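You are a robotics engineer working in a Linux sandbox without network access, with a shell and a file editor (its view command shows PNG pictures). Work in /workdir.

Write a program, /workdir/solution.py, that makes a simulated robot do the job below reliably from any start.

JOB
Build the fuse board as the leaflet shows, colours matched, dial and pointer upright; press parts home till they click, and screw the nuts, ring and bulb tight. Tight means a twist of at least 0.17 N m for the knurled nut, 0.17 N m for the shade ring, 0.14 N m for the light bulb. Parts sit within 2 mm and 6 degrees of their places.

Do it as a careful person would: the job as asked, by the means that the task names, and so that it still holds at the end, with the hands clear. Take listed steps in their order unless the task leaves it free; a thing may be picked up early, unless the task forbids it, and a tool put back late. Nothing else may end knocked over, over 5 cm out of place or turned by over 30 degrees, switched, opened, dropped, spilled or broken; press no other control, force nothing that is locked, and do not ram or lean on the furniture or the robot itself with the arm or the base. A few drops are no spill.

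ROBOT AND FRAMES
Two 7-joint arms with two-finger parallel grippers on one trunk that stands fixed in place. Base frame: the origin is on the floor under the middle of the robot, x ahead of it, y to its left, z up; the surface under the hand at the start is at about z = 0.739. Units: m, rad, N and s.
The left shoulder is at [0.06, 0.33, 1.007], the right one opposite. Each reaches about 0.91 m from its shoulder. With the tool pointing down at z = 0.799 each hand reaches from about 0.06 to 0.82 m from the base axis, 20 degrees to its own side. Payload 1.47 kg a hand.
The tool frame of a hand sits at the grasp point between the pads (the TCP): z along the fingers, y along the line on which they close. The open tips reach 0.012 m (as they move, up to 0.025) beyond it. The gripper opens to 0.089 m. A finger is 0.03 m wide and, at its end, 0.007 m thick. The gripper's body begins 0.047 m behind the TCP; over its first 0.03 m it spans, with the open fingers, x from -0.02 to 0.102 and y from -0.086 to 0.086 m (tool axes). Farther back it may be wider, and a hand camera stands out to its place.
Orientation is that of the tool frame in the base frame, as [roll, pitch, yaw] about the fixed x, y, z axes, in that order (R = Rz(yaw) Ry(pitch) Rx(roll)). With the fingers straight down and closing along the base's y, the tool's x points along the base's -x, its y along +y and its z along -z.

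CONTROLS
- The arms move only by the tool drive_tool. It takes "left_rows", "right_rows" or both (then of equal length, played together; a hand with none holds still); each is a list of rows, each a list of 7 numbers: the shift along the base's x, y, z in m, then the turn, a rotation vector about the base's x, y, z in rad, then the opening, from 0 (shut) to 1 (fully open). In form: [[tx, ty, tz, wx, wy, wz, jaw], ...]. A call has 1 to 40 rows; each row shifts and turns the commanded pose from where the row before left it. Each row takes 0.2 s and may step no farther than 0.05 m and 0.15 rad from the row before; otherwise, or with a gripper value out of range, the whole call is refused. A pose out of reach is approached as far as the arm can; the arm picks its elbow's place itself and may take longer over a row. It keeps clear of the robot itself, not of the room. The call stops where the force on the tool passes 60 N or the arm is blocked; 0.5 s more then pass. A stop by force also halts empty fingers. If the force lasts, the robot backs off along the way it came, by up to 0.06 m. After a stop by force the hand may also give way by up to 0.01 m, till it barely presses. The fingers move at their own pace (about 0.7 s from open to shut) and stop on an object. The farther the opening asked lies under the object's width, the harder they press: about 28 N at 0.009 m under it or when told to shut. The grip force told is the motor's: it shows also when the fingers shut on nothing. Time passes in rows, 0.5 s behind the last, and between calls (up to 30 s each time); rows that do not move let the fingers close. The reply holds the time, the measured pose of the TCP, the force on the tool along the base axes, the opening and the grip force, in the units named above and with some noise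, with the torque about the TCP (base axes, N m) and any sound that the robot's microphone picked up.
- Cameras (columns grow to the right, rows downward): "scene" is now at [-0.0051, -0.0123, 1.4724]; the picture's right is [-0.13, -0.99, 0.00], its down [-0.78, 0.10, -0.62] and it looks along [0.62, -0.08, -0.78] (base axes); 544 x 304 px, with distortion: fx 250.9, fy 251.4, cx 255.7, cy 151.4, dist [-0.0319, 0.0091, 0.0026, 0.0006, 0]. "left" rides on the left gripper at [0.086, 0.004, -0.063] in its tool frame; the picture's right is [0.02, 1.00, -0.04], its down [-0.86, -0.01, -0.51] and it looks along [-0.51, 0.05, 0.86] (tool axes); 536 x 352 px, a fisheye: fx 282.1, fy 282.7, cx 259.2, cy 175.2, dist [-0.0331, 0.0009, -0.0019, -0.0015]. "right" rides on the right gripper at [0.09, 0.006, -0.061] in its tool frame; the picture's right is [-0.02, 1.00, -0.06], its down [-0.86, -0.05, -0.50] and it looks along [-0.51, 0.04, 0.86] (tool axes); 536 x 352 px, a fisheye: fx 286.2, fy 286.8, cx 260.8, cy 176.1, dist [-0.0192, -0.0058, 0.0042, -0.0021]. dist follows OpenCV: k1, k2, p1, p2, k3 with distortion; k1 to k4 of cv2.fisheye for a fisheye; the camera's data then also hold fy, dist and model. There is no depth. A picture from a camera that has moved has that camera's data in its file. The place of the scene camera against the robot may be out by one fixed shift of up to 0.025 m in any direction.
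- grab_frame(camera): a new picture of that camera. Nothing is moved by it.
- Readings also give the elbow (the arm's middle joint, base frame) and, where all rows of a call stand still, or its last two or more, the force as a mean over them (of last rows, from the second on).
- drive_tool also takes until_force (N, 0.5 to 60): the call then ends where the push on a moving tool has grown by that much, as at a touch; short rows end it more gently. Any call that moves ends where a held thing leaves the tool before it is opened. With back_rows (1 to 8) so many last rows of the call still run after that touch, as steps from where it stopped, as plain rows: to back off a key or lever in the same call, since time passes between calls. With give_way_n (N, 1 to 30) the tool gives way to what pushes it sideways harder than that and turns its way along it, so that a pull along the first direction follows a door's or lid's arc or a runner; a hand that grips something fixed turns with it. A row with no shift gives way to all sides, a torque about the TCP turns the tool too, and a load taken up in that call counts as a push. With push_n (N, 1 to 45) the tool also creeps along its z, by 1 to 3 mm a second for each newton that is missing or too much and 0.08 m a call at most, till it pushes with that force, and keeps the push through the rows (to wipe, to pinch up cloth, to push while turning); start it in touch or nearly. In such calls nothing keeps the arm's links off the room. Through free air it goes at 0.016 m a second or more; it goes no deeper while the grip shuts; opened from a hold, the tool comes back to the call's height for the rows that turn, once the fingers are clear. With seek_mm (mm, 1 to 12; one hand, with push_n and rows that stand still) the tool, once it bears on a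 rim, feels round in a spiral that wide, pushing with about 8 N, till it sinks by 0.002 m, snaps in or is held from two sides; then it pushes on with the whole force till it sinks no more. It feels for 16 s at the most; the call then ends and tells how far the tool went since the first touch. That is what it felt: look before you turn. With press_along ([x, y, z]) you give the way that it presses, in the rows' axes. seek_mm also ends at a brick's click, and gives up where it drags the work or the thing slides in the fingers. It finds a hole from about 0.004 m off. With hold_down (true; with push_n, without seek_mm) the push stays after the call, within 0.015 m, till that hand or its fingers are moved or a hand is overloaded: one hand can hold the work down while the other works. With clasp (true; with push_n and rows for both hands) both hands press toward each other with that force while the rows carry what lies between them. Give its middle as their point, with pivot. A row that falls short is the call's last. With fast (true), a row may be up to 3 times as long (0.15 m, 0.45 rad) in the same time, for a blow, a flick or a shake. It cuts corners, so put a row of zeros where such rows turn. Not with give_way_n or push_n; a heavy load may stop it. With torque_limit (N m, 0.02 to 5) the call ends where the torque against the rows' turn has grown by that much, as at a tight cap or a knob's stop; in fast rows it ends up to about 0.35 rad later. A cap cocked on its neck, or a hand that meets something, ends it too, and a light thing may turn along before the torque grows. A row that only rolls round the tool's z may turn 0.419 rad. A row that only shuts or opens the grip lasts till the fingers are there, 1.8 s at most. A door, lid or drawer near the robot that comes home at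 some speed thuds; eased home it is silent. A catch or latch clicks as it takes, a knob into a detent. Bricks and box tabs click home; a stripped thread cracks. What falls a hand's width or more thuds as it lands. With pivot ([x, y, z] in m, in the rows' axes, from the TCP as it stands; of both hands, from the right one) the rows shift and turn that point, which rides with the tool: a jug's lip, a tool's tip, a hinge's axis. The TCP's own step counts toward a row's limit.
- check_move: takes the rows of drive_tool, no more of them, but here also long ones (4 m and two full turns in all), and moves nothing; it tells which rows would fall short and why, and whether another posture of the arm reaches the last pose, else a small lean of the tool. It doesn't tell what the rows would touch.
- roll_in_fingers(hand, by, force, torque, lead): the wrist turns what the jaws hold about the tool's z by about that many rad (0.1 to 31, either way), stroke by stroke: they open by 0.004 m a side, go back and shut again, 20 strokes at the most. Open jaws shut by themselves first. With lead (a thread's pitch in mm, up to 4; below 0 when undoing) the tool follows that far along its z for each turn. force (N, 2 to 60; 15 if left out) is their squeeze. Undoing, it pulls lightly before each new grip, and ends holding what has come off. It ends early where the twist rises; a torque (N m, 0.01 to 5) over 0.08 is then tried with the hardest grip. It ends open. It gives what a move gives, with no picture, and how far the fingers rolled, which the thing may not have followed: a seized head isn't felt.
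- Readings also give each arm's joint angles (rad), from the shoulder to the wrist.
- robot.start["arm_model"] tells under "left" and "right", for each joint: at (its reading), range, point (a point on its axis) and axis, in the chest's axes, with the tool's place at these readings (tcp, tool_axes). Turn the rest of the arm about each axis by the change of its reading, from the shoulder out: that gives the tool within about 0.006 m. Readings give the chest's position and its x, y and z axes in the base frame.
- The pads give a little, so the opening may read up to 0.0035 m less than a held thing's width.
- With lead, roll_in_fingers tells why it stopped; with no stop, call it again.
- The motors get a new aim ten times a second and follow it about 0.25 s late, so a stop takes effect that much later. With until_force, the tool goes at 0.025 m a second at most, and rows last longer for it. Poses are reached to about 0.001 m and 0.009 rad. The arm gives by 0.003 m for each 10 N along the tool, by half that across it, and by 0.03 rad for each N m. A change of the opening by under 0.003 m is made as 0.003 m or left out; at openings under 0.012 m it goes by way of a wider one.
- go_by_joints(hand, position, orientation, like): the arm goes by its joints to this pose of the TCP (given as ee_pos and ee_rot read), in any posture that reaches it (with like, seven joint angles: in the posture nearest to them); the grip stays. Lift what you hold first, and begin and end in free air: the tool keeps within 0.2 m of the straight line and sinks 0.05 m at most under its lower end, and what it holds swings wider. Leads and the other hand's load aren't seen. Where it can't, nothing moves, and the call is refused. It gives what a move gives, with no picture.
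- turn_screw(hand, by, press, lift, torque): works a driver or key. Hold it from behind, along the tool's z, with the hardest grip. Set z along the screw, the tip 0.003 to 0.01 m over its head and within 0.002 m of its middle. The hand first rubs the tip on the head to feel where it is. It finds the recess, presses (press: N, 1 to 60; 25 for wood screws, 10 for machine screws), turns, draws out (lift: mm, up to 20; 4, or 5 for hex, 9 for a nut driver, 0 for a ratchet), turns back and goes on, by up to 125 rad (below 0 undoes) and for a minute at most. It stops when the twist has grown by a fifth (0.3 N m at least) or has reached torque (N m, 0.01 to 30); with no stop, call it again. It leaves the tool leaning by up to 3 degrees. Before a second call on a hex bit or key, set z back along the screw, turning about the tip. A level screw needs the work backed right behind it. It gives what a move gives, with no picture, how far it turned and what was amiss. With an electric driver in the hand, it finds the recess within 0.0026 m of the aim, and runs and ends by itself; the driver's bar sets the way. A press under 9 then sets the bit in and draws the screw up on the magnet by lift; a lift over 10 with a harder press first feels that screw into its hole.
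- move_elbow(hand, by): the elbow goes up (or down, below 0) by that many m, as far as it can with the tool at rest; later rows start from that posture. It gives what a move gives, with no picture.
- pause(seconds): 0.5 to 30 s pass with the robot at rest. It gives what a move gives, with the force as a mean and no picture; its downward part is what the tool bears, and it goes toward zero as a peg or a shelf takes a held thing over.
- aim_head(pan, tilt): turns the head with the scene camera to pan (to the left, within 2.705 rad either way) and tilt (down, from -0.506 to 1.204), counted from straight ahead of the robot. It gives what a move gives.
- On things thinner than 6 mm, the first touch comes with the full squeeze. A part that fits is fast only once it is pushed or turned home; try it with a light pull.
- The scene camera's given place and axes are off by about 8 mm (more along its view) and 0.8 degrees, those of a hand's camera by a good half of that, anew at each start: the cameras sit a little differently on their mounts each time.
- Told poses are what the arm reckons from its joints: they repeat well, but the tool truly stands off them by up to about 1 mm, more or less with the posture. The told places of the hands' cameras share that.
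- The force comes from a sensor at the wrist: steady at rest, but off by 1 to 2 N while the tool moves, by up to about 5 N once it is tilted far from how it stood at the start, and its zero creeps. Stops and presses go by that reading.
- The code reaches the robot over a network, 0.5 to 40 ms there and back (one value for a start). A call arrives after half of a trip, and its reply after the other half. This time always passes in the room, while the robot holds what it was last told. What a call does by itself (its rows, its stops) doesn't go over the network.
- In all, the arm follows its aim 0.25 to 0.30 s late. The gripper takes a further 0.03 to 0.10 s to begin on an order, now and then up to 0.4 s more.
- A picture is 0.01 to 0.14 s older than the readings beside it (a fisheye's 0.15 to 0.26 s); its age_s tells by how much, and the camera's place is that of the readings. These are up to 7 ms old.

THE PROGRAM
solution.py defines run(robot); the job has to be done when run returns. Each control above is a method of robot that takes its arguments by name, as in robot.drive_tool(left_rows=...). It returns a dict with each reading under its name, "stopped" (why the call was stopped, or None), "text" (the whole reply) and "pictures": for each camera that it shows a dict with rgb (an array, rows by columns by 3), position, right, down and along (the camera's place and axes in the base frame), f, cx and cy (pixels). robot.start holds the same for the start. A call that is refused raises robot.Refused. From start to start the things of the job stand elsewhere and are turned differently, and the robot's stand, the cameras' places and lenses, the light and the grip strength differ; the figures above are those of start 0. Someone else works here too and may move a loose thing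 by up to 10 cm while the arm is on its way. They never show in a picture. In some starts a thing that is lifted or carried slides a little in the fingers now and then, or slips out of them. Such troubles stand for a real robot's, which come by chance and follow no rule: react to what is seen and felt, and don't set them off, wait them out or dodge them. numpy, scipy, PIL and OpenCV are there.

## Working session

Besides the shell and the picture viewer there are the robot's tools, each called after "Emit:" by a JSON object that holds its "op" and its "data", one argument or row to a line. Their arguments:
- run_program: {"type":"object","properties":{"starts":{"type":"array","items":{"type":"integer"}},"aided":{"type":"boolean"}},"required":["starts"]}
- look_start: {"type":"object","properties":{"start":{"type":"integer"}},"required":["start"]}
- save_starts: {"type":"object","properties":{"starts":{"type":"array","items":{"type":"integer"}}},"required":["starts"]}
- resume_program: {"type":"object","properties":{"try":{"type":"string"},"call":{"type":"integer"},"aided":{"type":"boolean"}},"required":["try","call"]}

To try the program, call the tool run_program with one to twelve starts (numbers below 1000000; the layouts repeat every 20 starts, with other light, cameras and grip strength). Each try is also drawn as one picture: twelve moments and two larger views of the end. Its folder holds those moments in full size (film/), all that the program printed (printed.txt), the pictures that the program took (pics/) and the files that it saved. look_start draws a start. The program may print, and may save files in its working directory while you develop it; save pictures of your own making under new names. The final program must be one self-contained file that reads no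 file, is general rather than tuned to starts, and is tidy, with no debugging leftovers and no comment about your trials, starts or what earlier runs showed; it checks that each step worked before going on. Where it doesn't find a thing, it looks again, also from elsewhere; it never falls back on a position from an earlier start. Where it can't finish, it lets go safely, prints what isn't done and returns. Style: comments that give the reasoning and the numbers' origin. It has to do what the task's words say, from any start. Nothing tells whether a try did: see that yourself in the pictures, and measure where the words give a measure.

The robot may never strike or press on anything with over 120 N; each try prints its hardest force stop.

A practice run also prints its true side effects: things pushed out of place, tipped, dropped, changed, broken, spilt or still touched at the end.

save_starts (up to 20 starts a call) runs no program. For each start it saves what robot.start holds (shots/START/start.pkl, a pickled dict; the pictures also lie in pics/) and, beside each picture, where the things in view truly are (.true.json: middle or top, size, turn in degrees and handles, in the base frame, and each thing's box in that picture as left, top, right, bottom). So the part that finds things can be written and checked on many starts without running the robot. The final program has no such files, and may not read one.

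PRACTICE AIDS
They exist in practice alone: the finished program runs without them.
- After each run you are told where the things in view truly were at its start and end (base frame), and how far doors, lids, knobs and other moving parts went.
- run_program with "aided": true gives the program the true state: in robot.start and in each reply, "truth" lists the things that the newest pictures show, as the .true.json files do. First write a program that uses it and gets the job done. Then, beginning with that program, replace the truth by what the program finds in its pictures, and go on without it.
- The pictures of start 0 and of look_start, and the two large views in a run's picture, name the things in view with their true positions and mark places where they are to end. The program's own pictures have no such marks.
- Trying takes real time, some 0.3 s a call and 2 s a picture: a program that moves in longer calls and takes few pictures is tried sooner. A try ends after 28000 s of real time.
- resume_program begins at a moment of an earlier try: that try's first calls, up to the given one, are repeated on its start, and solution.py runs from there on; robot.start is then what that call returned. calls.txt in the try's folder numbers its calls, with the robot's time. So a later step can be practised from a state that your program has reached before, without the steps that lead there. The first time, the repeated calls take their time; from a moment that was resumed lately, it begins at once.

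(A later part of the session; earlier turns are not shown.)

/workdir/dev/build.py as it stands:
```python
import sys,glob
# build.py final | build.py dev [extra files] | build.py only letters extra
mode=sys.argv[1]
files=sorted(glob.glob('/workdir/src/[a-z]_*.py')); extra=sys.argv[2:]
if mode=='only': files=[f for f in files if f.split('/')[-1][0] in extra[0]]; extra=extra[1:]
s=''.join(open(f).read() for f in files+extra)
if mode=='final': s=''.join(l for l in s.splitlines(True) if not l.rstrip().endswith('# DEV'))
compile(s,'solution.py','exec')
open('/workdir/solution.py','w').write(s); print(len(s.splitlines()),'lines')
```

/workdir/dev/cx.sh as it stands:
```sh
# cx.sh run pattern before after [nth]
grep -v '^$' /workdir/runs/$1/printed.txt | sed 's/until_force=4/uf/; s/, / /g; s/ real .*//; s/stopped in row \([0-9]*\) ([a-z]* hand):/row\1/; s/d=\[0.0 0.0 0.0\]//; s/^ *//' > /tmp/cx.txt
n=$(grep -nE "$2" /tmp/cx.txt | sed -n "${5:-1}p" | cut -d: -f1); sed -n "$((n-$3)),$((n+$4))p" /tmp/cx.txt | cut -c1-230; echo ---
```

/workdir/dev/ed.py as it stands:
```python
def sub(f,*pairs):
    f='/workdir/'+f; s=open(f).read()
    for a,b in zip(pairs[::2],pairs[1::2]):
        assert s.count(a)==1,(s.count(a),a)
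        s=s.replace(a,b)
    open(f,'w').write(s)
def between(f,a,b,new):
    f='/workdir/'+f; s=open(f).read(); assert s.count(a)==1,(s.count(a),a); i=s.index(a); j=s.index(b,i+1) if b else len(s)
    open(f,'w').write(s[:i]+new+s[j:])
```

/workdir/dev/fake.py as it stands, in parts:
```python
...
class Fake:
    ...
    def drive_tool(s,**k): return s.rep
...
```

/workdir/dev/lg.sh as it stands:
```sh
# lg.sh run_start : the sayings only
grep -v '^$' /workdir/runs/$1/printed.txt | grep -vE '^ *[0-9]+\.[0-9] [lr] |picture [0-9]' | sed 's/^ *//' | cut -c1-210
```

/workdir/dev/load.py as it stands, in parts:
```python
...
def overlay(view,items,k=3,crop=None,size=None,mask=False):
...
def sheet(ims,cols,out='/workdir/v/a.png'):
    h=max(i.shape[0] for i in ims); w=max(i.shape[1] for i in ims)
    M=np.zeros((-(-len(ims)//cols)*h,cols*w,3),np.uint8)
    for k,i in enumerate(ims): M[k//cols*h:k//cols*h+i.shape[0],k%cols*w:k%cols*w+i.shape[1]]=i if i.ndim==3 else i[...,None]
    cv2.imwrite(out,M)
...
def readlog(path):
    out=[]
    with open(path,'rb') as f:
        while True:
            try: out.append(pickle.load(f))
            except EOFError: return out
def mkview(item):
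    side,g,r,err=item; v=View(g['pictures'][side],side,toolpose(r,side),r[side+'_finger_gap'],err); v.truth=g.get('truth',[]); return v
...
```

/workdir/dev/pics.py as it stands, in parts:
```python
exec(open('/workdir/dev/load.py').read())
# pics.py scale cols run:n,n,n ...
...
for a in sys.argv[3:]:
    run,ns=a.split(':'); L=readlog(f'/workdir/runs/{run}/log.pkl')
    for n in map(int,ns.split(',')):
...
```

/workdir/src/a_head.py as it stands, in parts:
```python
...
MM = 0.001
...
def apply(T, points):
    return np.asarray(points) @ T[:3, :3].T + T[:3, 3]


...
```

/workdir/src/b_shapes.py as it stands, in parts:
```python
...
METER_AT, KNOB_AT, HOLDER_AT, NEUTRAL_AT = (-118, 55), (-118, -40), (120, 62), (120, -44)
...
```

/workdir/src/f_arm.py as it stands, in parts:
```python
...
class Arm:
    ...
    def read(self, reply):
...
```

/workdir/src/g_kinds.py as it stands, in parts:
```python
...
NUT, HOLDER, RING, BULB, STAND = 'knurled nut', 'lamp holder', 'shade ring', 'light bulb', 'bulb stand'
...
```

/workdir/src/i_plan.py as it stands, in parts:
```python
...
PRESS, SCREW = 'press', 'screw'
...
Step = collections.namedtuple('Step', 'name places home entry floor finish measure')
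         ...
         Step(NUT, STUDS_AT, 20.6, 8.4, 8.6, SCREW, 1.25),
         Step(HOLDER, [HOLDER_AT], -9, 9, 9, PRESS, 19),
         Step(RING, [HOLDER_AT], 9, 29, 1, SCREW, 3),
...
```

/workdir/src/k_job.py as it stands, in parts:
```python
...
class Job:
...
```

View /workdir/runs/010_start13/film.png

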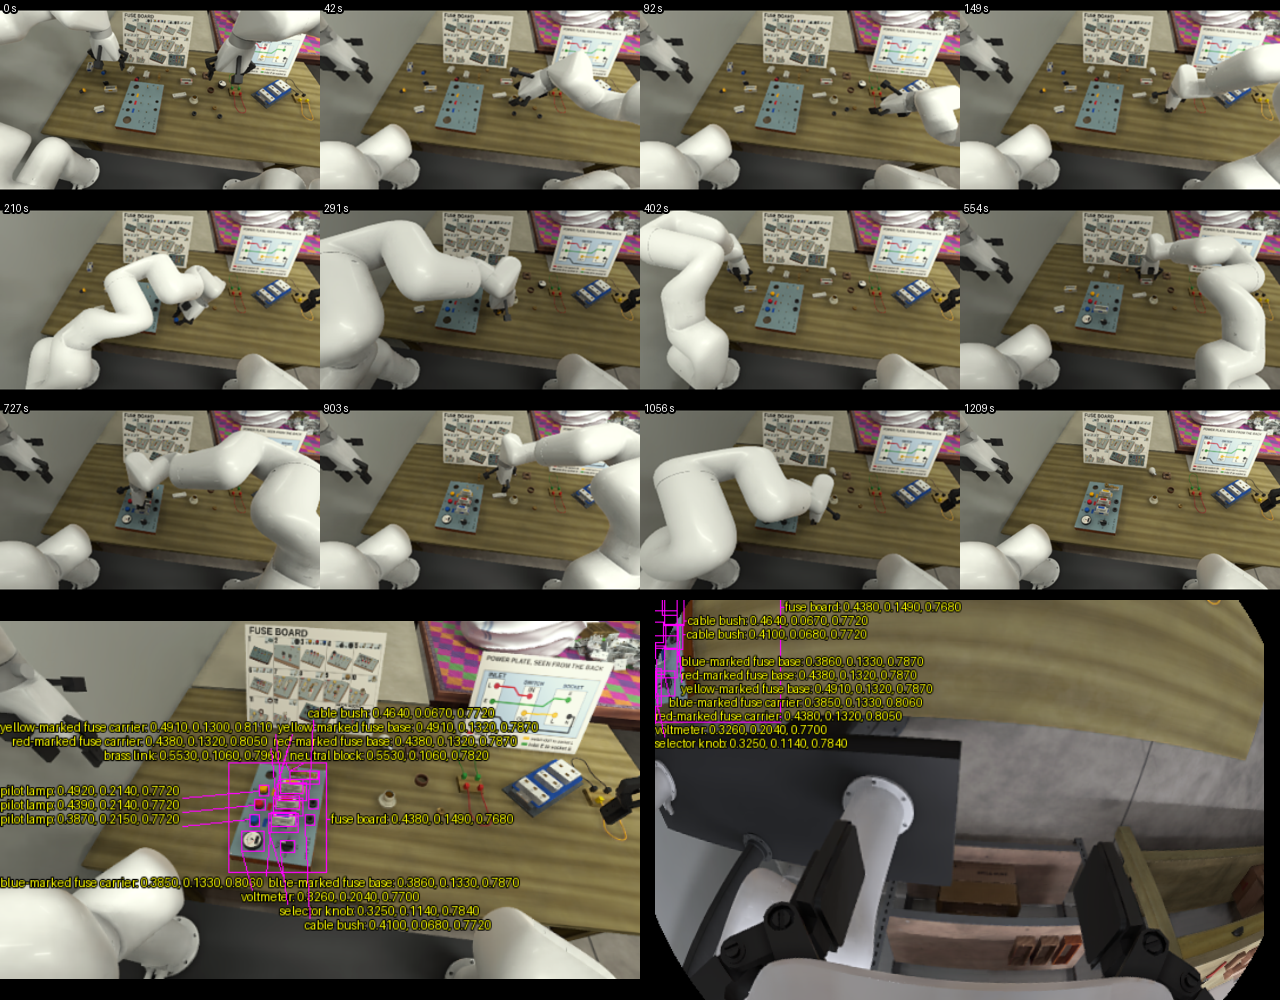

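```bash
cd /workdir && bash dev/cx.sh 010_start13 'set down at 10' 8 3; bash dev/cx.sh 010_start9 'SCREW' 14 6; bash dev/cx.sh 010_start13 'SCREW' 14 6
cat > dev/only.py <<'E'

_build = Job.build
def _only(self):
    self.scene.seats = [s for s in self.scene.seats if s.step.name in (HOLDER, RING, BULB)]
    _build(self)
Job.build = _only
E
cd dev && python3 - <<'E'
from ed import *
sub('src/i_plan.py',"Step(HOLDER, [HOLDER_AT], -9, 9, 9, PRESS, 19)","Step(HOLDER, [HOLDER_AT], -9, 9, 9, PRESS, 22)")
E
cd .. && python3 dev/build.py dev dev/dev_log.py dev/only.py
```

```text
264.0 l drive d=[0.0 0.0 80.2] [506.2 527.8 846.9] F [-0.1 -0.2 0.4] g27.5 
266.4 l go_by [476.8 235.7 865.1] F [0.2 -0.5 0.4] g27.5 
268.3 l go_by [381.8 -38.8 846.3] F [0.6 -0.8 0.7] g27.5 
269.1 l drive  [382.2 -38.5 846.3] F [0.6 -0.8 0.6] g27.5 
picture 33
in hand [0.88 0.81] [ 1.4 -0.1 -1.3] [ 2.4  0.1 -1.4] [0.3 7.1] TRUE-est(tool) [0.1 0.5 0. ] tilt 0 yaw 60.0/-120
drift px 0.5
272.9 l drive uf d=[0.6 -0.5 -74.0] [383.1 -38.5 776.4] F [-0.9 -1.6 3.2] g27.5 row15 FORCE
set down at 10.1
274.1 l drive  [383.4 -38.4 776.5] F [0.3 -1.4 2.3] g40.0 
276.2 l drive d=[0.0 0.0 69.8] [382.8 -38.8 846.2] F [0.4 -0.8 0.9] g40.0 
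===== pilot lamp yellow
---
---
picture 114
in hand [0.56 0.56] [ 0.3 -0.1 -1.2] [ 0.3 -0.1 -1.2] [0.6 0.4] 
drift px 1.2
board moved [-1.8  1.2] 0.22 agree 0.73
1118.7 l drive d=[-1.2 1.7 -49.9] [556.2 134.8 858.1] F [0.2 -0.8 0.7] g24.0 
1119.5 l drive d=[0.5 -0.1 0.6] [557.1 134.7 859.1] F [0.4 -0.8 0.5] g24.0 
1120.2 l drive d=[-0.4 -0.0 -0.4] [557.1 134.7 859.1] F [0.4 -0.6 0.5] g24.0 
1121.6 l drive uf d=[-0.4 -0.0 -18.4] [555.9 134.7 839.9] F [0.3 -0.7 0.8] g24.0 
1123.0 l drive uf d=[0.8 -0.0 -11.2] [556.7 134.4 835.1] F [0.3 -0.6 1.2] g24.0 row4 FORCE
insert left 6.4 of 8.0
1140.2 l drive push_n=8 seek_mm=3 press_along=[0 0 -1]  [553.9 137.2 834.4] F [-5.3 -11.0 11.1] g24.0  the left tool went since the first touch: [-0.0027 0.0026 -0.0006]
1141.3 l drive uf d=[2.8 -2.5 -5.7] [554.0 137.1 834.4] F [0.4 -0.4 1.3] g24.0 row2 FORCE
after seek left 5.7 of 8.0
1200.7 l roll_ by=31 force=15 torque=0.22 lead=1.25 [553.3 136.6 830.0] F [0.4 -0.5 0.9] g35.5  fingers rolled: 15.882 strokes: 6
SCREW knurled nut from 5.7 went 4.4
1202.0 l drive d=[0.0 0.0 64.4] [553.5 136.6 894.3] F [0.3 -0.6 0.9] g35.5 
1203.6 l drive  [553.1 137.2 894.4] F [0.3 -0.5 0.8] g88.5 
1204.4 l drive  [553.1 137.2 894.5] F [0.2 -0.5 0.8] g88.5 
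picture 115
board moved [-2.4  1.3] 0.4 agree 0.71
fastened knurled nut 0.42 
---
1921 linessed: invalid option -- '1'
Usage: sed [OPTION]... {script-only-if-no-other-script} [input-file]...

  -n, --quiet, --silent
                 suppress automatic printing of pattern space
      --debug
                 annotate program execution
  -e script, --expression=script
                 add the script to the commands to be executed
  -f script-file, --file=script-file
                 add the contents of script-file to the commands to be executed
  --follow-symlinks
                 follow symlinks when processing in place
  -i[SUFFIX], --in-place[=SUFFIX]
                 edit files in place (makes backup if SUFFIX supplied)
  -l N, --line-length=N
                 specify the desired line-wrap length for the 'l' command
  --posix
                 disable all GNU extensions.
  -E, -r, --regexp-extended
                 use extended regular expressions in the script
                 (for portability use POSIX -E).
  -s, --separate
                 consider files as separate rather than as a single,
                 continuous long stream.
      --sandbox
                 operate in sandbox mode (disable e/r/w commands).
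  -u, --unbuffered
                 load minimal amounts of data from the input files and flush
                 the output buffers more often
  -z, --null-data
                 separate lines by NUL characters
      --help     display this help and exit
      --version  output version information and exit

If no -e, --expression, -f, or --file option is given, then the first
non-option argument is taken as the sed script to interpret.  All
remaining arguments are names of input files; if no input files are
specified, then the standard input is read.

GNU sed home page: <https://www.gnu.org/software/sed/>.
General help using GNU software: <https://www.gnu.org/gethelp/>.
```

Emit:
{"op": "run_program", "data": {
  "starts": [13,9,0,5],
  "aided": true
}}

```text
start 13: the program ran to its end; ended at 298 s after 152 calls; force stops 0; side effects: none; picture: runs/011_start13/film.png
truly, at the start (base frame, m): fuse board middle [0.443, 0.147, 0.768], turned -1.0 degrees; neutral block middle [0.554, -0.061, 0.744], turned 19.0 degrees; brass link middle [0.694, 0.08, 0.741], turned -87.0 degrees; blue-marked fuse base middle [0.714, 0.575, 0.749], turned 103.0 degrees; blue-marked fuse carrier middle [0.387, 0.38, 0.748], turned -154.0 degrees; pilot lamp middle [0.677, 0.459, 0.749], turned -8.0 degrees; red-marked fuse base middle [0.668, -0.1, 0.749], turned 6.0 degrees; red-marked fuse carrier middle [0.695, 0.165, 0.748], turned -92.0 degrees; pilot lamp middle [0.645, 0.22, 0.749], turned -11.0 degrees; yellow-marked fuse base middle [0.54, 0.364, 0.749], turned 12.0 degrees; yellow-marked fuse carrier middle [0.728, 0.283, 0.748], turned 77.0 degrees; pilot lamp middle [0.501, 0.535, 0.749], turned 122.0 degrees; voltmeter middle [0.672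, -0.328, 0.751], turned 140.0 degrees; selector knob middle [0.589, 0.415, 0.746], turned 5.0 degrees; cable bush middle [0.435, -0.29, 0.745], turned 29.0 degrees; cable bush middle [0.433, -0.149, 0.745], turned -72.0 degrees
truly, at the end (base frame, m): fuse board middle [0.443, 0.148, 0.768], turned -2.0 degrees; neutral block middle [0.554, -0.061, 0.744], turned 19.0 degrees; brass link middle [0.694, 0.08, 0.741], turned -87.0 degrees; blue-marked fuse base middle [0.714, 0.575, 0.749], turned 103.0 degrees; blue-marked fuse carrier middle [0.387, 0.38, 0.748], turned -154.0 degrees; pilot lamp middle [0.677, 0.459, 0.749], turned -8.0 degrees; red-marked fuse base middle [0.668, -0.1, 0.749], turned 6.0 degrees; red-marked fuse carrier middle [0.695, 0.165, 0.748], turned -92.0 degrees; pilot lamp middle [0.645, 0.22, 0.749], turned -11.0 degrees; yellow-marked fuse base middle [0.54, 0.364, 0.749], turned 12.0 degrees; yellow-marked fuse carrier middle [0.728, 0.283, 0.748], turned 77.0 degrees; pilot lamp middle [0.501, 0.535, 0.749], turned 122.0 degrees; voltmeter middle [0.672, -0.328, 0.751], turned 140.0 degrees; selector knob middle [0.589, 0.415, 0.746], turned 5.0 degrees; cable bush middle [0.435, -0.29, 0.745], turned 29.0 degrees; cable bush middle [0.433, -0.149, 0.745], turned -72.0 degrees

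start 9: the program ran to its end; ended at 317 s after 172 calls; force stops 0; side effects: none; picture: runs/011_start9/film.png
truly, at the start (base frame, m): fuse board middle [0.61, 0.04, 0.777], turned -93.0 degrees; neutral block middle [0.412, -0.321, 0.75], turned 94.0 degrees; brass link middle [0.337, -0.179, 0.747], turned -33.0 degrees; blue-marked fuse base middle [0.662, 0.3, 0.755], turned 161.0 degrees; blue-marked fuse carrier middle [0.429, 0.261, 0.754], turned -21.0 degrees; pilot lamp middle [0.579, 0.519, 0.755], turned -46.0 degrees; yellow-marked fuse base middle [0.52, 0.29, 0.755], turned -32.0 degrees; yellow-marked fuse carrier middle [0.858, -0.371, 0.754], turned 69.0 degrees; pilot lamp middle [0.722, 0.261, 0.755], turned -12.0 degrees; red-marked fuse base middle [0.511, 0.464, 0.755], turned -9.0 degrees; red-marked fuse carrier middle [0.393, 0.08, 0.754], turned 86.0 degrees; pilot lamp middle [0.697, 0.449, 0.755], turned -142.0 degrees; voltmeter middle [0.625, -0.224, 0.758], turned -101.0 degrees; selector knob middle [0.645, -0.425, 0.752], turned -174.0 degrees; cable bush middle [0.39, -0.03, 0.752], turned -1.0 degrees; cable bush middle [0.746, -0.17, 0.752], turned 139.0 degrees
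truly, at the end (base frame, m): fuse board middle [0.606, 0.039, 0.777], turned -94.0 degrees; neutral block middle [0.412, -0.321, 0.75], turned 94.0 degrees; brass link middle [0.337, -0.179, 0.747], turned -33.0 degrees; blue-marked fuse base middle [0.662, 0.3, 0.755], turned 161.0 degrees; blue-marked fuse carrier middle [0.429, 0.261, 0.754], turned -21.0 degrees; yellow-marked fuse base middle [0.52, 0.29, 0.755], turned -32.0 degrees; yellow-marked fuse carrier middle [0.858, -0.371, 0.754], turned 69.0 degrees; pilot lamp middle [0.722, 0.261, 0.755], turned -12.0 degrees; red-marked fuse carrier middle [0.393, 0.08, 0.754], turned 86.0 degrees; voltmeter middle [0.625, -0.224, 0.758], turned -101.0 degrees; selector knob middle [0.645, -0.425, 0.752], turned -174.0 degrees; cable bush middle [0.39, -0.03, 0.752], turned -1.0 degrees; cable bush middle [0.746, -0.17, 0.752], turned 139.0 degrees; knurled nut middle [0.572, -0.282, 0.75], turned 7.0 degrees; knurled nut middle [0.764, -0.03, 0.75], turned -175.0 degrees; lamp holder middle [0.663, -0.093, 0.799], turned 46.0 degrees

start 0: the program ran to its end; ended at 270 s after 127 calls; force stops 0; side effects: none; picture: runs/011_start0/film.png
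truly, at the start (base frame, m): fuse board middle [0.677, -0.101, 0.772], turned -87.0 degrees; neutral block middle [0.434, 0.261, 0.748], turned -15.0 degrees; brass link middle [0.442, -0.178, 0.745], turned 33.0 degrees; red-marked fuse base middle [0.647, -0.435, 0.753], turned 89.0 degrees; red-marked fuse carrier middle [0.644, -0.492, 0.752], turned 83.0 degrees; pilot lamp middle [0.692, 0.17, 0.753], turned -145.0 degrees; blue-marked fuse base middle [0.759, 0.313, 0.753], turned -77.0 degrees; blue-marked fuse carrier middle [0.828, 0.075, 0.752], turned -107.0 degrees; pilot lamp middle [0.831, 0.0, 0.753], turned 74.0 degrees; yellow-marked fuse base middle [0.663, -0.382, 0.753], turned -85.0 degrees; yellow-marked fuse carrier middle [0.612, 0.286, 0.752], turned 71.0 degrees; pilot lamp middle [0.689, 0.1, 0.753], turned 31.0 degrees; voltmeter middle [0.592, -0.306, 0.755], turned -119.0 degrees; selector knob middle [0.475, 0.194, 0.75], turned -73.0 degrees; cable bush middle [0.872, -0.539, 0.75], turned -16.0 degrees; cable bush middle [0.38, 0.002, 0.75], turned 161.0 degrees
truly, at the end (base frame, m): fuse board middle [0.686, -0.095, 0.772], turned -93.0 degrees; neutral block middle [0.434, 0.261, 0.748], turned -15.0 degrees; brass link middle [0.442, -0.178, 0.745], turned 33.0 degrees; red-marked fuse base middle [0.647, -0.435, 0.753], turned 89.0 degrees; red-marked fuse carrier middle [0.644, -0.492, 0.752], turned 83.0 degrees; pilot lamp middle [0.692, 0.17, 0.753], turned -145.0 degrees; blue-marked fuse base middle [0.759, 0.313, 0.753], turned -77.0 degrees; blue-marked fuse carrier middle [0.828, 0.075, 0.752], turned -107.0 degrees; pilot lamp middle [0.831, 0.0, 0.753], turned 74.0 degrees; yellow-marked fuse base middle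 [0.663, -0.382, 0.753], turned -85.0 degrees; yellow-marked fuse carrier middle [0.612, 0.286, 0.752], turned 71.0 degrees; pilot lamp middle [0.689, 0.1, 0.753], turned 31.0 degrees; voltmeter middle [0.592, -0.306, 0.755], turned -119.0 degrees; selector knob middle [0.475, 0.194, 0.75], turned -73.0 degrees; cable bush middle [0.872, -0.539, 0.75], turned -16.0 degrees; cable bush middle [0.38, 0.002, 0.75], turned 161.0 degrees

start 5: the program ran to its end; ended at 300 s after 125 calls; force stops 0; side effects: none; picture: runs/011_start5/film.png
truly, at the start (base frame, m): fuse board middle [0.596, -0.096, 0.768], turned -90.0 degrees; neutral block middle [0.577, 0.209, 0.741], turned -57.0 degrees; brass link middle [0.481, -0.425, 0.738], turned -119.0 degrees; yellow-marked fuse base middle [0.513, -0.513, 0.746], turned 84.0 degrees; yellow-marked fuse carrier middle [0.363, -0.139, 0.745], turned 59.0 degrees; pilot lamp middle [0.723, 0.315, 0.746], turned 132.0 degrees; red-marked fuse base middle [0.412, 0.275, 0.746], turned 169.0 degrees; red-marked fuse carrier middle [0.526, -0.315, 0.745], turned -97.0 degrees; pilot lamp middle [0.805, 0.134, 0.746], turned -73.0 degrees; blue-marked fuse base middle [0.679, -0.371, 0.746], turned 160.0 degrees; blue-marked fuse carrier middle [0.715, 0.128, 0.745], turned 173.0 degrees; pilot lamp middle [0.36, 0.121, 0.746], turned -35.0 degrees; voltmeter middle [0.903, 0.252, 0.749], turned -70.0 degrees; selector knob middle [0.461, -0.36, 0.743], turned -75.0 degrees; cable bush middle [0.748, -0.133, 0.743], turned -167.0 degrees; cable bush middle [0.342, -0.195, 0.743], turned 9.0 degrees
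truly, at the end (base frame, m): fuse board middle [0.596, -0.096, 0.768], turned -90.0 degrees; neutral block middle [0.577, 0.209, 0.741], turned -57.0 degrees; brass link middle [0.481, -0.425, 0.738], turned -119.0 degrees; yellow-marked fuse base middle [0.513, -0.513, 0.746], turned 84.0 degrees; yellow-marked fuse carrier middle [0.363, -0.139, 0.745], turned 59.0 degrees; pilot lamp middle [0.723, 0.315, 0.746], turned 132.0 degrees; red-marked fuse base middle [0.412, 0.275, 0.746], turned 169.0 degrees; red-marked fuse carrier middle [0.526, -0.315, 0.745], turned -97.0 degrees; pilot lamp middle [0.805, 0.134, 0.746], turned -73.0 degrees; blue-marked fuse base middle [0.679, -0.371, 0.746], turned 160.0 degrees; blue-marked fuse carrier middle [0.715, 0.128, 0.745], turned 173.0 degrees; pilot lamp middle [0.36, 0.121, 0.746], turned -35.0 degrees; voltmeter middle [0.903, 0.252, 0.749], turned -70.0 degrees; selector knob middle [0.461, -0.36, 0.743], turned -75.0 degrees; cable bush middle [0.748, -0.133, 0.743], turned -167.0 degrees; cable bush middle [0.342, -0.195, 0.743], turned 9.0 degrees
```

```bash
cd /workdir && for s in 13 9 0 5; do echo "#### $s"; bash dev/lg.sh 011_start$s | sed -n '/===== lamp holder/,$p' | grep -vE '^(plan|in hand|drift)' | cut -c1-150; grep -h roll_ runs/011_start$s/printed.txt | cut -c1-220; done
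```

```text
#### 13
===== lamp holder None
confirm lamp holder None 0.78 [0.81 0.77 0.98] rivals [('0.78', 0), ('0.52', 109), ('0.50', 90)] moved [0.5 0. ] 
board moved [ 0.5 -0.1] 0.12 agree 0.90
insert left 1.5 of 8.6
PRESS lamp holder touch 1.6 end 0.1 True [-0.4  0.2 17.7]
board moved [-0.2 -0.2] -0.05 agree 0.82
fastened lamp holder 0.72 
===== shade ring None
confirm shade ring None 0.55 [0.49 0.61 1.  ] rivals [('0.55', 0), ('0.39', 90)] moved [0.3 0. ] 
set down at 0.1
===== shade ring None
confirm shade ring None 0.56 [0.5 0.6 1. ] rivals [('0.41', 0), ('0.32', 90)] moved [ 0.8 -0.6] 
board moved [0.1 0.2] -0.0 agree 0.83
insert left 6.0 of 27.6
SCREW shade ring from 6.0 went 5.2
board moved [-0.8  1.2] -0.26 agree 0.80
fastened shade ring 0.77 
===== light bulb None
confirm light bulb None 0.83 [0.99 0.71 0.99] rivals [('0.81', 78), ('0.42', 0)] moved [-1.6  0. ] 
set down at 0.2
===== light bulb None
confirm light bulb None 0.86 [0.97 0.79 0.98] rivals [('0.85', 78), ('0.45', 0)] moved [-1.   0.2] 
board moved [-0.1  0.7] -0.23 agree 0.83
insert left 4.4 of 18.1
Traceback (most recent call last):
File "solution.py", line 1913, in run
try: _run(robot)
~~~~^^^^^^^
File "solution.py", line 1869, in run
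job.build()
~~~~~~~~~^^
File "solution.py", line 1920, in _only
_build(self)
~~~~~~^^^^^^
File "solution.py", line 1651, in build
self.advance(step)
~~~~~~~~~~~~^^^^^^
File "solution.py", line 1683, in advance
self.fasten(part, move.arm, seat)
~~~~~~~~~~~^^^^^^^^^^^^^^^^^^^^^^
File "solution.py", line 1818, in fasten
self.screw_home(part, arm, seat)
~~~~~~~~~~~~~~~^^^^^^^^^^^^^^^^^
File "solution.py", line 1846, in screw_home
best = np.nanargmin(np.abs(joints[:, 6]))
raise ValueError("All-NaN slice encountered")
ValueError: All-NaN slice encountered
 236.7 l roll_ by=31 force=15 torque=0.22 lead=3 [559.5, 203.9, 810.5] F [0.1, -0.3, 0.9] g60.0 the twist at the wrist rose to the torque asked for heard: snap fingers rolled: 13.09 strokes: 7 stopped: the twist at the w
#### 9
===== lamp holder None
confirm lamp holder None 0.83 [0.84 0.84 0.99] rivals [('0.83', 0), ('0.46', 109), ('0.45', 90)] moved [-0.2 -0.2] 
board moved [-0.1  0. ] 0.08 agree 0.89
insert left 7.2 of 9.5
PRESS lamp holder touch 2.0 end -2.2 True [ 4.3  1.9 26.7]
board moved [-0.2 -0.4] -0.08 agree 0.86
fastened lamp holder 0.82 
===== shade ring None
confirm shade ring None 0.31 [0.35 0.3  0.93] rivals [('0.31', 0), ('0.28', 90)] moved [-0.6 -0.6] 
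found shade ring None [0.4182 0.0197 0.7407] 0.36 tilt 0
shade ring: it was not where it had been; trying again
===== shade ring None
confirm shade ring None 0.43 [0.32 0.56 0.94] rivals [('0.43', 0), ('0.31', 90)] moved [-0.4 -0.1] 
board moved [ 0.3 -0. ] -0.01 agree 0.83
insert left 30.0 of 30.7
after seek left 7.9 of 30.7
SCREW shade ring from 7.9 went 0.4
board moved [-3.7 -1.1] -0.07 agree 0.57
fastened shade ring 0.65 
===== light bulb None
confirm light bulb None 0.77 [0.95 0.63 0.99] rivals [('0.77', 78), ('0.37', 0)] moved [-1.2 -1. ] 
board moved [ 1.1 -0.7] -0.71 agree 0.50
insert left 9.5 of 20.1
Traceback (most recent call last):
File "solution.py", line 1913, in run
try: _run(robot)
~~~~^^^^^^^
File "solution.py", line 1869, in run
job.build()
~~~~~~~~~^^
File "solution.py", line 1920, in _only
_build(self)
~~~~~~^^^^^^
File "solution.py", line 1651, in build
self.advance(step)
~~~~~~~~~~~~^^^^^^
File "solution.py", line 1683, in advance
self.fasten(part, move.arm, seat)
~~~~~~~~~~~^^^^^^^^^^^^^^^^^^^^^^
File "solution.py", line 1818, in fasten
self.screw_home(part, arm, seat)
~~~~~~~~~~~~~~~^^^^^^^^^^^^^^^^^
File "solution.py", line 1846, in screw_home
best = np.nanargmin(np.abs(joints[:, 6]))
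raise ValueError("All-NaN slice encountered")
ValueError: All-NaN slice encountered
 279.5 r roll_ by=31 force=15 torque=0.22 lead=3 [661.3, -92.1, 828.1] F [0.2, 0.1, -0.2] g66.5  fingers rolled: 20.42 strokes: 7
#### 0
===== lamp holder None
confirm lamp holder None 0.80 [0.82 0.83 0.95] rivals [('0.80', 0), ('0.54', 42), ('0.53', 90)] moved [-0.7 -0.2] 
board moved [-1.1 -0. ] 0.19 agree 0.86
insert left 1.0 of 8.5
PRESS lamp holder touch 0.8 end -0.6 False [-1.1  0.8  3.2]
board moved [ 0.5 -0.3] -0.12 agree 0.80
fastened lamp holder 0.72 
===== shade ring None
confirm shade ring None 0.50 [0.48 0.54 0.98] rivals [('0.50', 0), ('0.33', 90)] moved [-1.1 -0.2] 
board moved [ 0.4 -0.3] -0.05 agree 0.79
insert left 5.2 of 27.4
SCREW shade ring from 5.2 went 3.4
board moved [-0.   1.5] -0.34 agree 0.72
fastened shade ring 0.68 
===== light bulb None
confirm light bulb None 0.88 [0.99 0.79 1.  ] rivals [('0.88', 78), ('0.28', 0)] moved [ 0.4 -0.6] 
board moved [-0.2 -1.2] -0.22 agree 0.71
insert left 7.1 of 18.0
bulb 
SCREW light bulb from 7.1 went 6.1
board moved [2.4 2.2] -1.65 agree 0.28
fastened light bulb 0.65 
The fuse board is built.
 163.1 r roll_ by=31 force=15 torque=0.22 lead=3 [740.6, -210.7, 813.3] F [0.0, -0.6, -0.1] g60.5 the twist at the wrist rose to the torque asked for fingers rolled: 10.437 strokes: 5 stopped: the twist at the wrist rose
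 264.0 r roll_ by=31 force=15 torque=0.18 lead=3.6 [739.4, -211.2, 858.7] F [0.1, -0.5, -0.1] g62.0 the twist at the wrist rose to the torque asked for fingers rolled: 13.561 strokes: 7 stopped: the twist at the wrist ro
#### 5
===== lamp holder None
confirm lamp holder None 0.82 [0.81 0.83 1.  ] rivals [('0.82', 0), ('0.45', 90), ('0.44', 179)] moved [-0.3  0.3] 
board moved [-0.5 -0.5] 0.0 agree 0.89
insert left 7.0 of 9.4
PRESS lamp holder touch 2.1 end -4.2 True [ 2.9  0.7 21.3]
board moved [-0.1 -0.3] -0.04 agree 0.87
fastened lamp holder 0.78 
===== shade ring None
confirm shade ring None 0.52 [0.44 0.61 0.98] rivals [('0.52', 0), ('0.38', 90)] moved [-0.7 -0.3] 
board moved [-0.1  0.3] -0.03 agree 0.82
insert left 8.3 of 30.2
SCREW shade ring from 8.3 went 0.3
board moved [ 0.3 -0.4] 0.12 agree 0.79
fastened shade ring 0.34 
===== light bulb None
confirm light bulb None 0.87 [0.98 0.79 1.  ] rivals [('0.90', 78), ('0.33', 0)] moved [-2.9 -0.3] 
board moved [0.7 0. ] 0.01 agree 0.93
insert left 8.1 of 19.8
bulb 
SCREW light bulb from 8.1 went 3.4
board moved [-0.4  0.1] 0.18 agree 0.81
fastened light bulb 0.74 
The fuse board is built.
 188.2 r roll_ by=31 force=15 torque=0.22 lead=3 [661.1, -221.0, 818.8] F [-0.4, -0.4, -0.2] g64.4  fingers rolled: 20.769 strokes: 7
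 292.1 r roll_ by=31 force=15 torque=0.18 lead=3.6 [660.4, -220.4, 865.2] F [-0.6, -0.5, -0.1] g68.4  fingers rolled: 18.85 strokes: 7
```

```bash
cd /workdir && bash dev/cx.sh 011_start5 'PRESS' 12 4; bash dev/cx.sh 011_start5 'SCREW' 7 4; bash dev/cx.sh 011_start0 'PRESS' 6 3; grep -h roll_ runs/011_start0/printed.txt runs/011_start13/printed.txt| cut -c90-; tail -5 runs/011_start5/calls.txt | cut -c1-200; grep -n roll runs/011_start{5,9,0,13}/calls.txt | cut -c1-200
```

```text
80.6 r drive uf d=[0.1 -0.2 -16.6] [662.7 -226.2 832.3] F [-0.2 0.1 -0.6] g33.5 
82.2 r drive uf d=[0.3 0.3 -12.0] [662.9 -225.8 827.3] F [-0.7 -0.6 -0.5] g33.5 row6 FORCE
insert left 7.0 of 9.4
83.1 r drive  [663.0 -225.5 827.6] F [-0.2 -0.1 0.0] g39.6 
84.5 r drive d=[0.0 0.0 72.7] [663.4 -225.7 900.2] F [-0.1 -0.2 -0.2] g39.6 
85.8 r drive d=[-3.7 11.9 0.0] [659.9 -213.8 900.3] F [-0.3 -0.1 -0.2] g22.7 
88.3 r drive uf d=[-0.2 0.0 -48.8] [659.6 -214.0 851.3] F [-0.3 0.0 0.0] g22.7 
90.3 r drive uf d=[0.1 0.2 -13.8] [660.1 -214.0 842.6] F [-0.8 0.1 1.3] g22.7 row7 FORCE
91.5 r drive d=[-2.7 -0.5 -6.0] [659.2 -213.9 841.9] F [-0.2 -0.2 7.2] g22.7 
92.6 r drive d=[-2.4 -0.7 -6.0] [658.6 -214.1 841.4] F [0.0 0.6 13.3] g23.1 
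93.8 r drive d=[-2.3 -0.3 -6.0] [658.3 -214.3 841.1] F [-0.7 0.3 20.7] g24.1 
96.0 r drive d=[-2.6 -0.4 -6.0] [657.8 -214.6 836.3] F [2.9 0.7 21.3] g18.9  heard: snap
PRESS lamp holder touch 2.1 end -4.2 True [ 2.9  0.7 21.3]
97.3 r drive d=[9.9 1.8 24.0] [659.0 -213.9 842.0] F [-0.6 -0.2 -0.1] g23.1 
98.5 r drive d=[0.0 0.0 58.2] [659.1 -213.8 900.3] F [-0.3 -0.2 -0.4] g23.1 
99.6 r drive  [659.3 -213.8 900.4] F [-0.6 0.0 -0.1] g88.8 
100.4 r drive  [659.3 -213.8 900.4] F [-0.6 -0.2 -0.2] g88.8 
---
board moved [-0.1  0.3] -0.03 agree 0.82
117.8 r drive d=[-0.3 0.4 -43.5] [661.2 -220.6 847.2] F [-0.3 0.0 0.6] g44.5 
118.7 r drive d=[-0.2 0.3 -0.2] [661.0 -220.4 846.8] F [-0.4 -0.2 0.1] g44.5 
119.5 r drive uf d=[0.0 0.1 -1.8] [660.9 -220.3 845.0] F [-0.3 -0.2 0.1] g44.5 
123.1 r drive uf d=[0.1 0.0 -34.2] [661.0 -220.1 819.1] F [-0.3 -0.4 1.1] g43.6 row15 FORCE heard: pop
insert left 8.3 of 30.2
188.2 r roll_ by=31 force=15 torque=0.22 lead=3 [661.1 -221.0 818.8] F [-0.4 -0.4 -0.2] g64.4  fingers rolled: 20.769 strokes: 7
SCREW shade ring from 8.3 went 0.3
189.6 r drive d=[0.0 0.0 60.3] [660.7 -220.2 879.3] F [-0.6 -0.3 0.0] g64.4 
190.5 r drive  [660.7 -221.1 879.2] F [-0.3 -0.3 0.2] g88.4 
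191.3 r drive  [660.7 -221.1 879.1] F [-0.3 -0.2 -0.1] g88.4 
picture 17
---
90.1 r drive d=[-2.3 -0.3 -6.0] [745.2 -220.3 839.1] F [1.9 -0.9 10.7] g21.6 
91.8 r drive d=[-1.9 -0.7 -6.0] [743.4 -221.3 837.8] F [-2.2 -2.3 16.9] g21.6 
93.5 r drive d=[-4.0 -1.4 -6.0] [741.1 -222.7 837.0] F [-2.7 -2.4 23.2] g20.5 
94.7 r drive d=[-4.2 -1.4 -6.0] [740.4 -223.2 836.9] F [0.5 -2.0 26.6] g19.1 
95.9 r drive d=[-2.6 -1.2 -6.0] [739.9 -223.5 836.7] F [0.7 -1.5 32.5] g19.6 
97.5 r drive d=[-2.5 -1.0 -6.0] [740.7 -222.8 838.4] F [-1.1 0.8 3.2] g18.0 row3 the arm was blocked
PRESS lamp holder touch 0.8 end -0.6 False [-1.1  0.8  3.2]
98.3 r drive d=[20.2 6.4 42.0] [747.6 -221.3 851.4] F [0.4 -0.3 -0.3] g20.9 row1 the held thing left the tool
99.5 r drive d=[0.0 0.0 50.2] [747.7 -221.8 901.0] F [0.0 -0.6 -0.6] g20.9 
100.7 r drive  [747.9 -221.5 901.8] F [0.2 -0.3 -0.2] g88.9 
---
1] g60.5 the twist at the wrist rose to the torque asked for fingers rolled: 10.437 strokes: 5 stopped: the twist at the wrist rose to the torque asked for
0.1] g62.0 the twist at the wrist rose to the torque asked for fingers rolled: 13.561 strokes: 7 stopped: the twist at the wrist rose to the torque asked for
 g60.0 the twist at the wrist rose to the torque asked for heard: snap fingers rolled: 13.09 strokes: 7 stopped: the twist at the wrist rose to the torque asked for
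121 293.5 s drive_tool
122 294.6 s drive_tool
123 295.4 s drive_tool
124 295.4 s grab_frame
125 300.1 s go_by_joints
runs/011_start5/calls.txt:86:86 188.2 s roll_in_fingers
runs/011_start5/calls.txt:120:120 292.1 s roll_in_fingers
runs/011_start9/calls.txt:146:146 279.5 s roll_in_fingers
runs/011_start0/calls.txt:88:88 163.1 s roll_in_fingers
runs/011_start0/calls.txt:122:122 264.0 s roll_in_fingers
runs/011_start13/calls.txt:108:108 236.7 s roll_in_fingers
```

```bash
cd /workdir && for s in 5 9 0 13; do grep -B3 -E 'fastened' runs/011_start$s/printed.txt | grep picture | awk '{printf "%s,",$2}'; echo; done
```

```text
13,17,22,
15,34,
13,17,22,
15,22,
```

```bash
cd /workdir && cat > dev/crop.py <<'E'
exec(open('/workdir/dev/load.py').read())
# crop.py depth(mm along tool z) half(mm) size cols run:n,n ...
ims=[]
for a in sys.argv[5:]:
    run,ns=a.split(':'); L=readlog(f'/workdir/runs/{run}/log.pkl')
    for n in map(int,ns.split(',')):
        v=mkview(L[n]); im=overlay(v,[],crop=(apply(v.tool,float(sys.argv[1])*MM*Z),float(sys.argv[2])*MM),size=int(sys.argv[3])); cv2.putText(im,run[9:]+':'+str(n),(3,14),0,.5,(0,255,0),1); ims.append(im)
sheet(ims,int(sys.argv[4]))
E
python3 dev/crop.py 75 60 300 4 011_start5:13,17,21,22 011_start0:13,17,21,22 011_start9:15,34 011_start13:15,22
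```

```text
(no output)
```

View /workdir/v/a.png

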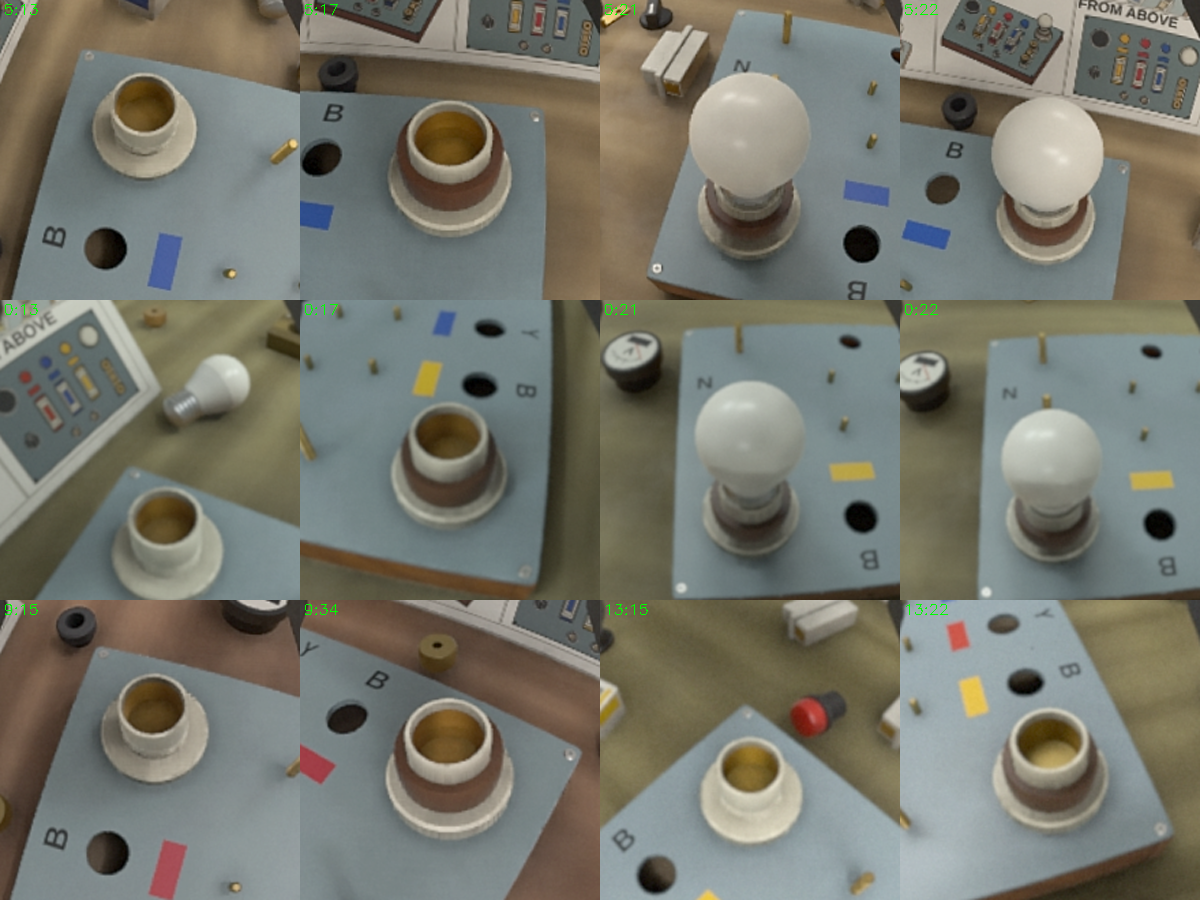

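```bash
cd /workdir && for r in 011_start5 011_start9 011_start0 011_start13; do echo $r; grep -E 'heard|=====' runs/$r/printed.txt | sed 's/until_force=4/uf/; s/, / /g; s/stopped in row.*: F/F/' | cut -c1-170; done; grep -hE 'heard' runs/010*/printed.txt runs/00*/printed.txt | grep -oE 'heard.*' | cut -c1-40 | sort | uniq -c; grep -B6 -A2 'heard.*pop' runs/010*/printed.txt | cut -c1-200 | head -40; bash dev/cx.sh 011_start9 'SCREW' 9 2;  bash dev/cx.sh 011_start13 'SCREW' 4 2; bash dev/cx.sh 011_start0 'SCREW' 4 2
```

```text
011_start5
    ===== lamp holder None
  96.0 r drive d=[-2.6 -0.4 -6.0] [657.8 -214.6 836.3] F [2.9 0.7 21.3] g18.9  heard: snap
    ===== shade ring None
 123.1 r drive uf d=[0.1 0.0 -34.2] [661.0 -220.1 819.1] F [-0.3 -0.4 1.1] g43.6 FORCE heard: pop
    ===== light bulb None
011_start9
    ===== lamp holder None
  99.5 r drive d=[-2.1 -0.7 -6.0] [667.8 -83.2 848.7] F [4.3 1.9 26.7] g20.1  heard: snap
    ===== shade ring None
    ===== shade ring None
 212.5 r drive push_n=8 seek_mm=3 press_along=[0 0 -1] d=[0.0 0.0 0.0] [661.4 -91.9 828.3] F [3.4 -3.3 8.7] g44.4  the right tool went since the first touch: [-0.0078 -0.
    ===== light bulb None
011_start0
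    ===== lamp holder None
  87.8 r drive uf d=[-0.3 0.3 -7.2] [747.0 -220.0 839.8] F [0.4 -0.4 -0.9] g21.1 FORCE heard: snap
    ===== shade ring None
    ===== light bulb None
 191.1 r drive uf d=[-0.2 -0.4 -21.6] [733.3 -200.2 858.0] F [0.2 -0.3 -0.7] g42.5 FORCE heard: pop
 192.1 r drive d=[0.0 0.0 0.0] [733.3 -200.2 858.0] F [0.1 -0.3 -1.3] g48.0  heard: snap
011_start13
    ===== lamp holder None
 107.3 l drive d=[-2.1 0.7 -6.0] [559.8 203.8 835.0] F [-0.4 0.2 17.7] g21.5  heard: snap
    ===== shade ring None
    ===== shade ring None
 167.6 l drive uf d=[0.2 -0.3 -31.5] [559.9 203.4 815.7] F [-0.2 -0.5 1.0] g39.5 FORCE heard: pop
 236.7 l roll_ by=31 force=15 torque=0.22 lead=3 [559.5 203.9 810.5] F [0.1 -0.3 0.9] g60.0 the twist at the wrist rose to the torque asked for heard: snap fingers rolled
    ===== light bulb None
    ===== light bulb None
 295.3 r drive uf d=[0.1 -0.2 -22.4] [544.9 205.0 852.9] F [-0.3 0.6 -0.1] g42.0 FORCE heard: pop
 296.3 r drive d=[0.0 0.0 0.0] [545.9 204.4 852.7] F [-0.3 0.5 -0.5] g48.0  heard: snap
     20 heard: snap
      2 heard: snap']
      1 heard: snap, snap
195.4 r drive d=[-0.1 0.5 -0.1] [670.1 -89.6 857.3] F [0.3 0.2 -0.3] g44.9 
196.2 r drive d=[-0.2 -0.5 -0.0] [670.0 -89.9 857.0] F [0.2 -0.2 -0.2] g44.9 
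196.9 r drive uf d=[-0.1 -0.2 -1.7] [669.9 -90.1 855.8] F [0.4 -0.2 -0.2] g44.9 
198.5 r drive uf d=[-0.0 0.0 -35.2] [669.9 -90.2 850.6] F [0.1 -0.1 -0.6] g44.9 row5 FORCE
insert left 30.0 of 30.7
212.5 r drive push_n=8 seek_mm=3 press_along=[0 0 -1]  [661.4 -91.9 828.3] F [3.4 -3.3 8.7] g44.4  the right tool went since the first touch: [-0.0078 -0.0017 0.0008] heard: pop
213.5 r drive uf d=[8.5 1.8 -7.7] [661.7 -92.0 828.5] F [0.3 -0.5 0.4] g44.4 row2 FORCE
after seek left 7.9 of 30.7
279.5 r roll_ by=31 force=15 torque=0.22 lead=3 [661.3 -92.1 828.1] F [0.2 0.1 -0.2] g66.5  fingers rolled: 20.42 strokes: 7
SCREW shade ring from 7.9 went 0.4
280.9 r drive d=[0.0 0.0 60.4] [661.6 -92.1 888.4] F [0.2 0.0 -1.0] g66.5 
282.1 r drive  [661.5 -92.1 888.4] F [0.5 0.1 -0.4] g88.7 
---
164.0 l drive uf d=[0.2 -0.1 -1.9] [559.4 203.4 841.2] F [-0.1 -0.3 0.4] g39.5 
167.6 l drive uf d=[0.2 -0.3 -31.5] [559.9 203.4 815.7] F [-0.2 -0.5 1.0] g39.5 row15 FORCE heard: pop
insert left 6.0 of 27.6
236.7 l roll_ by=31 force=15 torque=0.22 lead=3 [559.5 203.9 810.5] F [0.1 -0.3 0.9] g60.0 the twist at the wrist rose to the torque asked for heard: snap fingers rolled: 13.09 strokes: 7 stopped: the twist at the wrist rose to th
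SCREW shade ring from 6.0 went 5.2
238.1 l drive d=[0.0 0.0 65.2] [559.0 204.5 875.8] F [0.3 -0.5 0.7] g60.0 
239.1 l drive  [559.0 204.5 875.8] F [0.4 -0.4 0.8] g88.7 
---
119.6 r drive uf d=[0.4 -0.1 -1.8] [741.0 -211.5 843.6] F [0.2 -0.3 -0.1] g40.5 
123.6 r drive uf d=[0.3 0.0 -32.1] [741.1 -211.5 816.7] F [0.9 0.1 0.5] g40.5 row17 FORCE
insert left 5.2 of 27.4
163.1 r roll_ by=31 force=15 torque=0.22 lead=3 [740.6 -210.7 813.3] F [0.0 -0.6 -0.1] g60.5 the twist at the wrist rose to the torque asked for fingers rolled: 10.437 strokes: 5 stopped: the twist at the wrist rose to the torque 
SCREW shade ring from 5.2 went 3.4
164.4 r drive d=[0.0 0.0 63.4] [741.3 -211.0 876.8] F [-0.1 -0.6 -0.7] g60.5 
165.6 r drive  [741.3 -211.0 876.7] F [-0.1 -0.5 -0.3] g88.4 
---
```

```bash
cd /workdir && sed -n 80,86p runs/011_start5/calls.txt; cat > dev/raw.py <<'E'
import numpy as np
PLAIN = ('clock', 'left_', 'right_', 'chest', 'head pan', 'left joints', 'right joints', 'stops so far', 'stopped', 'hardest press')
class H:
    def __init__(s,robot,side,jaw): s.r,s.side,s.jaw=robot,side,jaw; s.show('start',robot.start)
    def show(s,tag,rep):
        s.rep=rep; n=s.side; s.p=np.array(rep[n+'_ee_pos'])*1000; s.F=np.array(rep[n+'_ft_force']); s.text=rep.get('text','')
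        print('%.1f'%rep['clock'],tag,s.p.round(1).tolist(),'yaw %.2f'%rep[n+'_ee_rot'][2],'F',rep[n+'_ft_force'],'T',rep[n+'_torque'],'g%.1f/%.0f'%(rep[n+'_finger_gap']*1000,rep[n+'_grasp_force']),(rep.get('stopped') or '')[:60],*[l for l in s.text.split('\n') if not l.startswith(PLAIN)],flush=True); return rep
    def d(s,x=0,y=0,z=0,wz=0,gap=None,n=1,**k):
        if gap is not None: s.jaw=gap/89
        return s.show('d%s%s'%([round(float(v),2) for v in (x,y,z,wz)],k or ''),s.r.drive_tool(**{s.side+'_rows':[[x/1000/n,y/1000/n,z/1000/n,0,0,wz/n,s.jaw]]*n},**k))
    def roll(s,**k):
        s.show('roll%s'%k,s.r.roll_in_fingers(hand=s.side,**k)); s.jaw=s.rep[s.side+'_finger_gap']/.089; return s.rep
E
cat dev/raw.py > solution.py; cat >> solution.py <<'E'
def run(robot):
    h=H(robot,'right',0)
    h.d(z=822.5-h.p[2],n=6)
    for i in range(14):
        h.d(z=-.5)
        if h.F[2]>3: break
    for i in range(8):
        h.d(z=-4,x=-1.8,y=-.3,n=2)
        if 'snap' in h.text: break
    h.d(z=4*(i+1),x=1.8*(i+1),y=.3*(i+1),n=4)
    for i in range(2):
        if h.roll(by=31,force=15,torque=.22,lead=3)['stopped']: break
E
```

```text
80 116.8 s drive_tool
81 116.8 s grab_frame
82 117.8 s drive_tool
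83 118.7 s drive_tool
84 119.5 s drive_tool
85 123.1 s drive_tool
86 188.2 s roll_in_fingers
```

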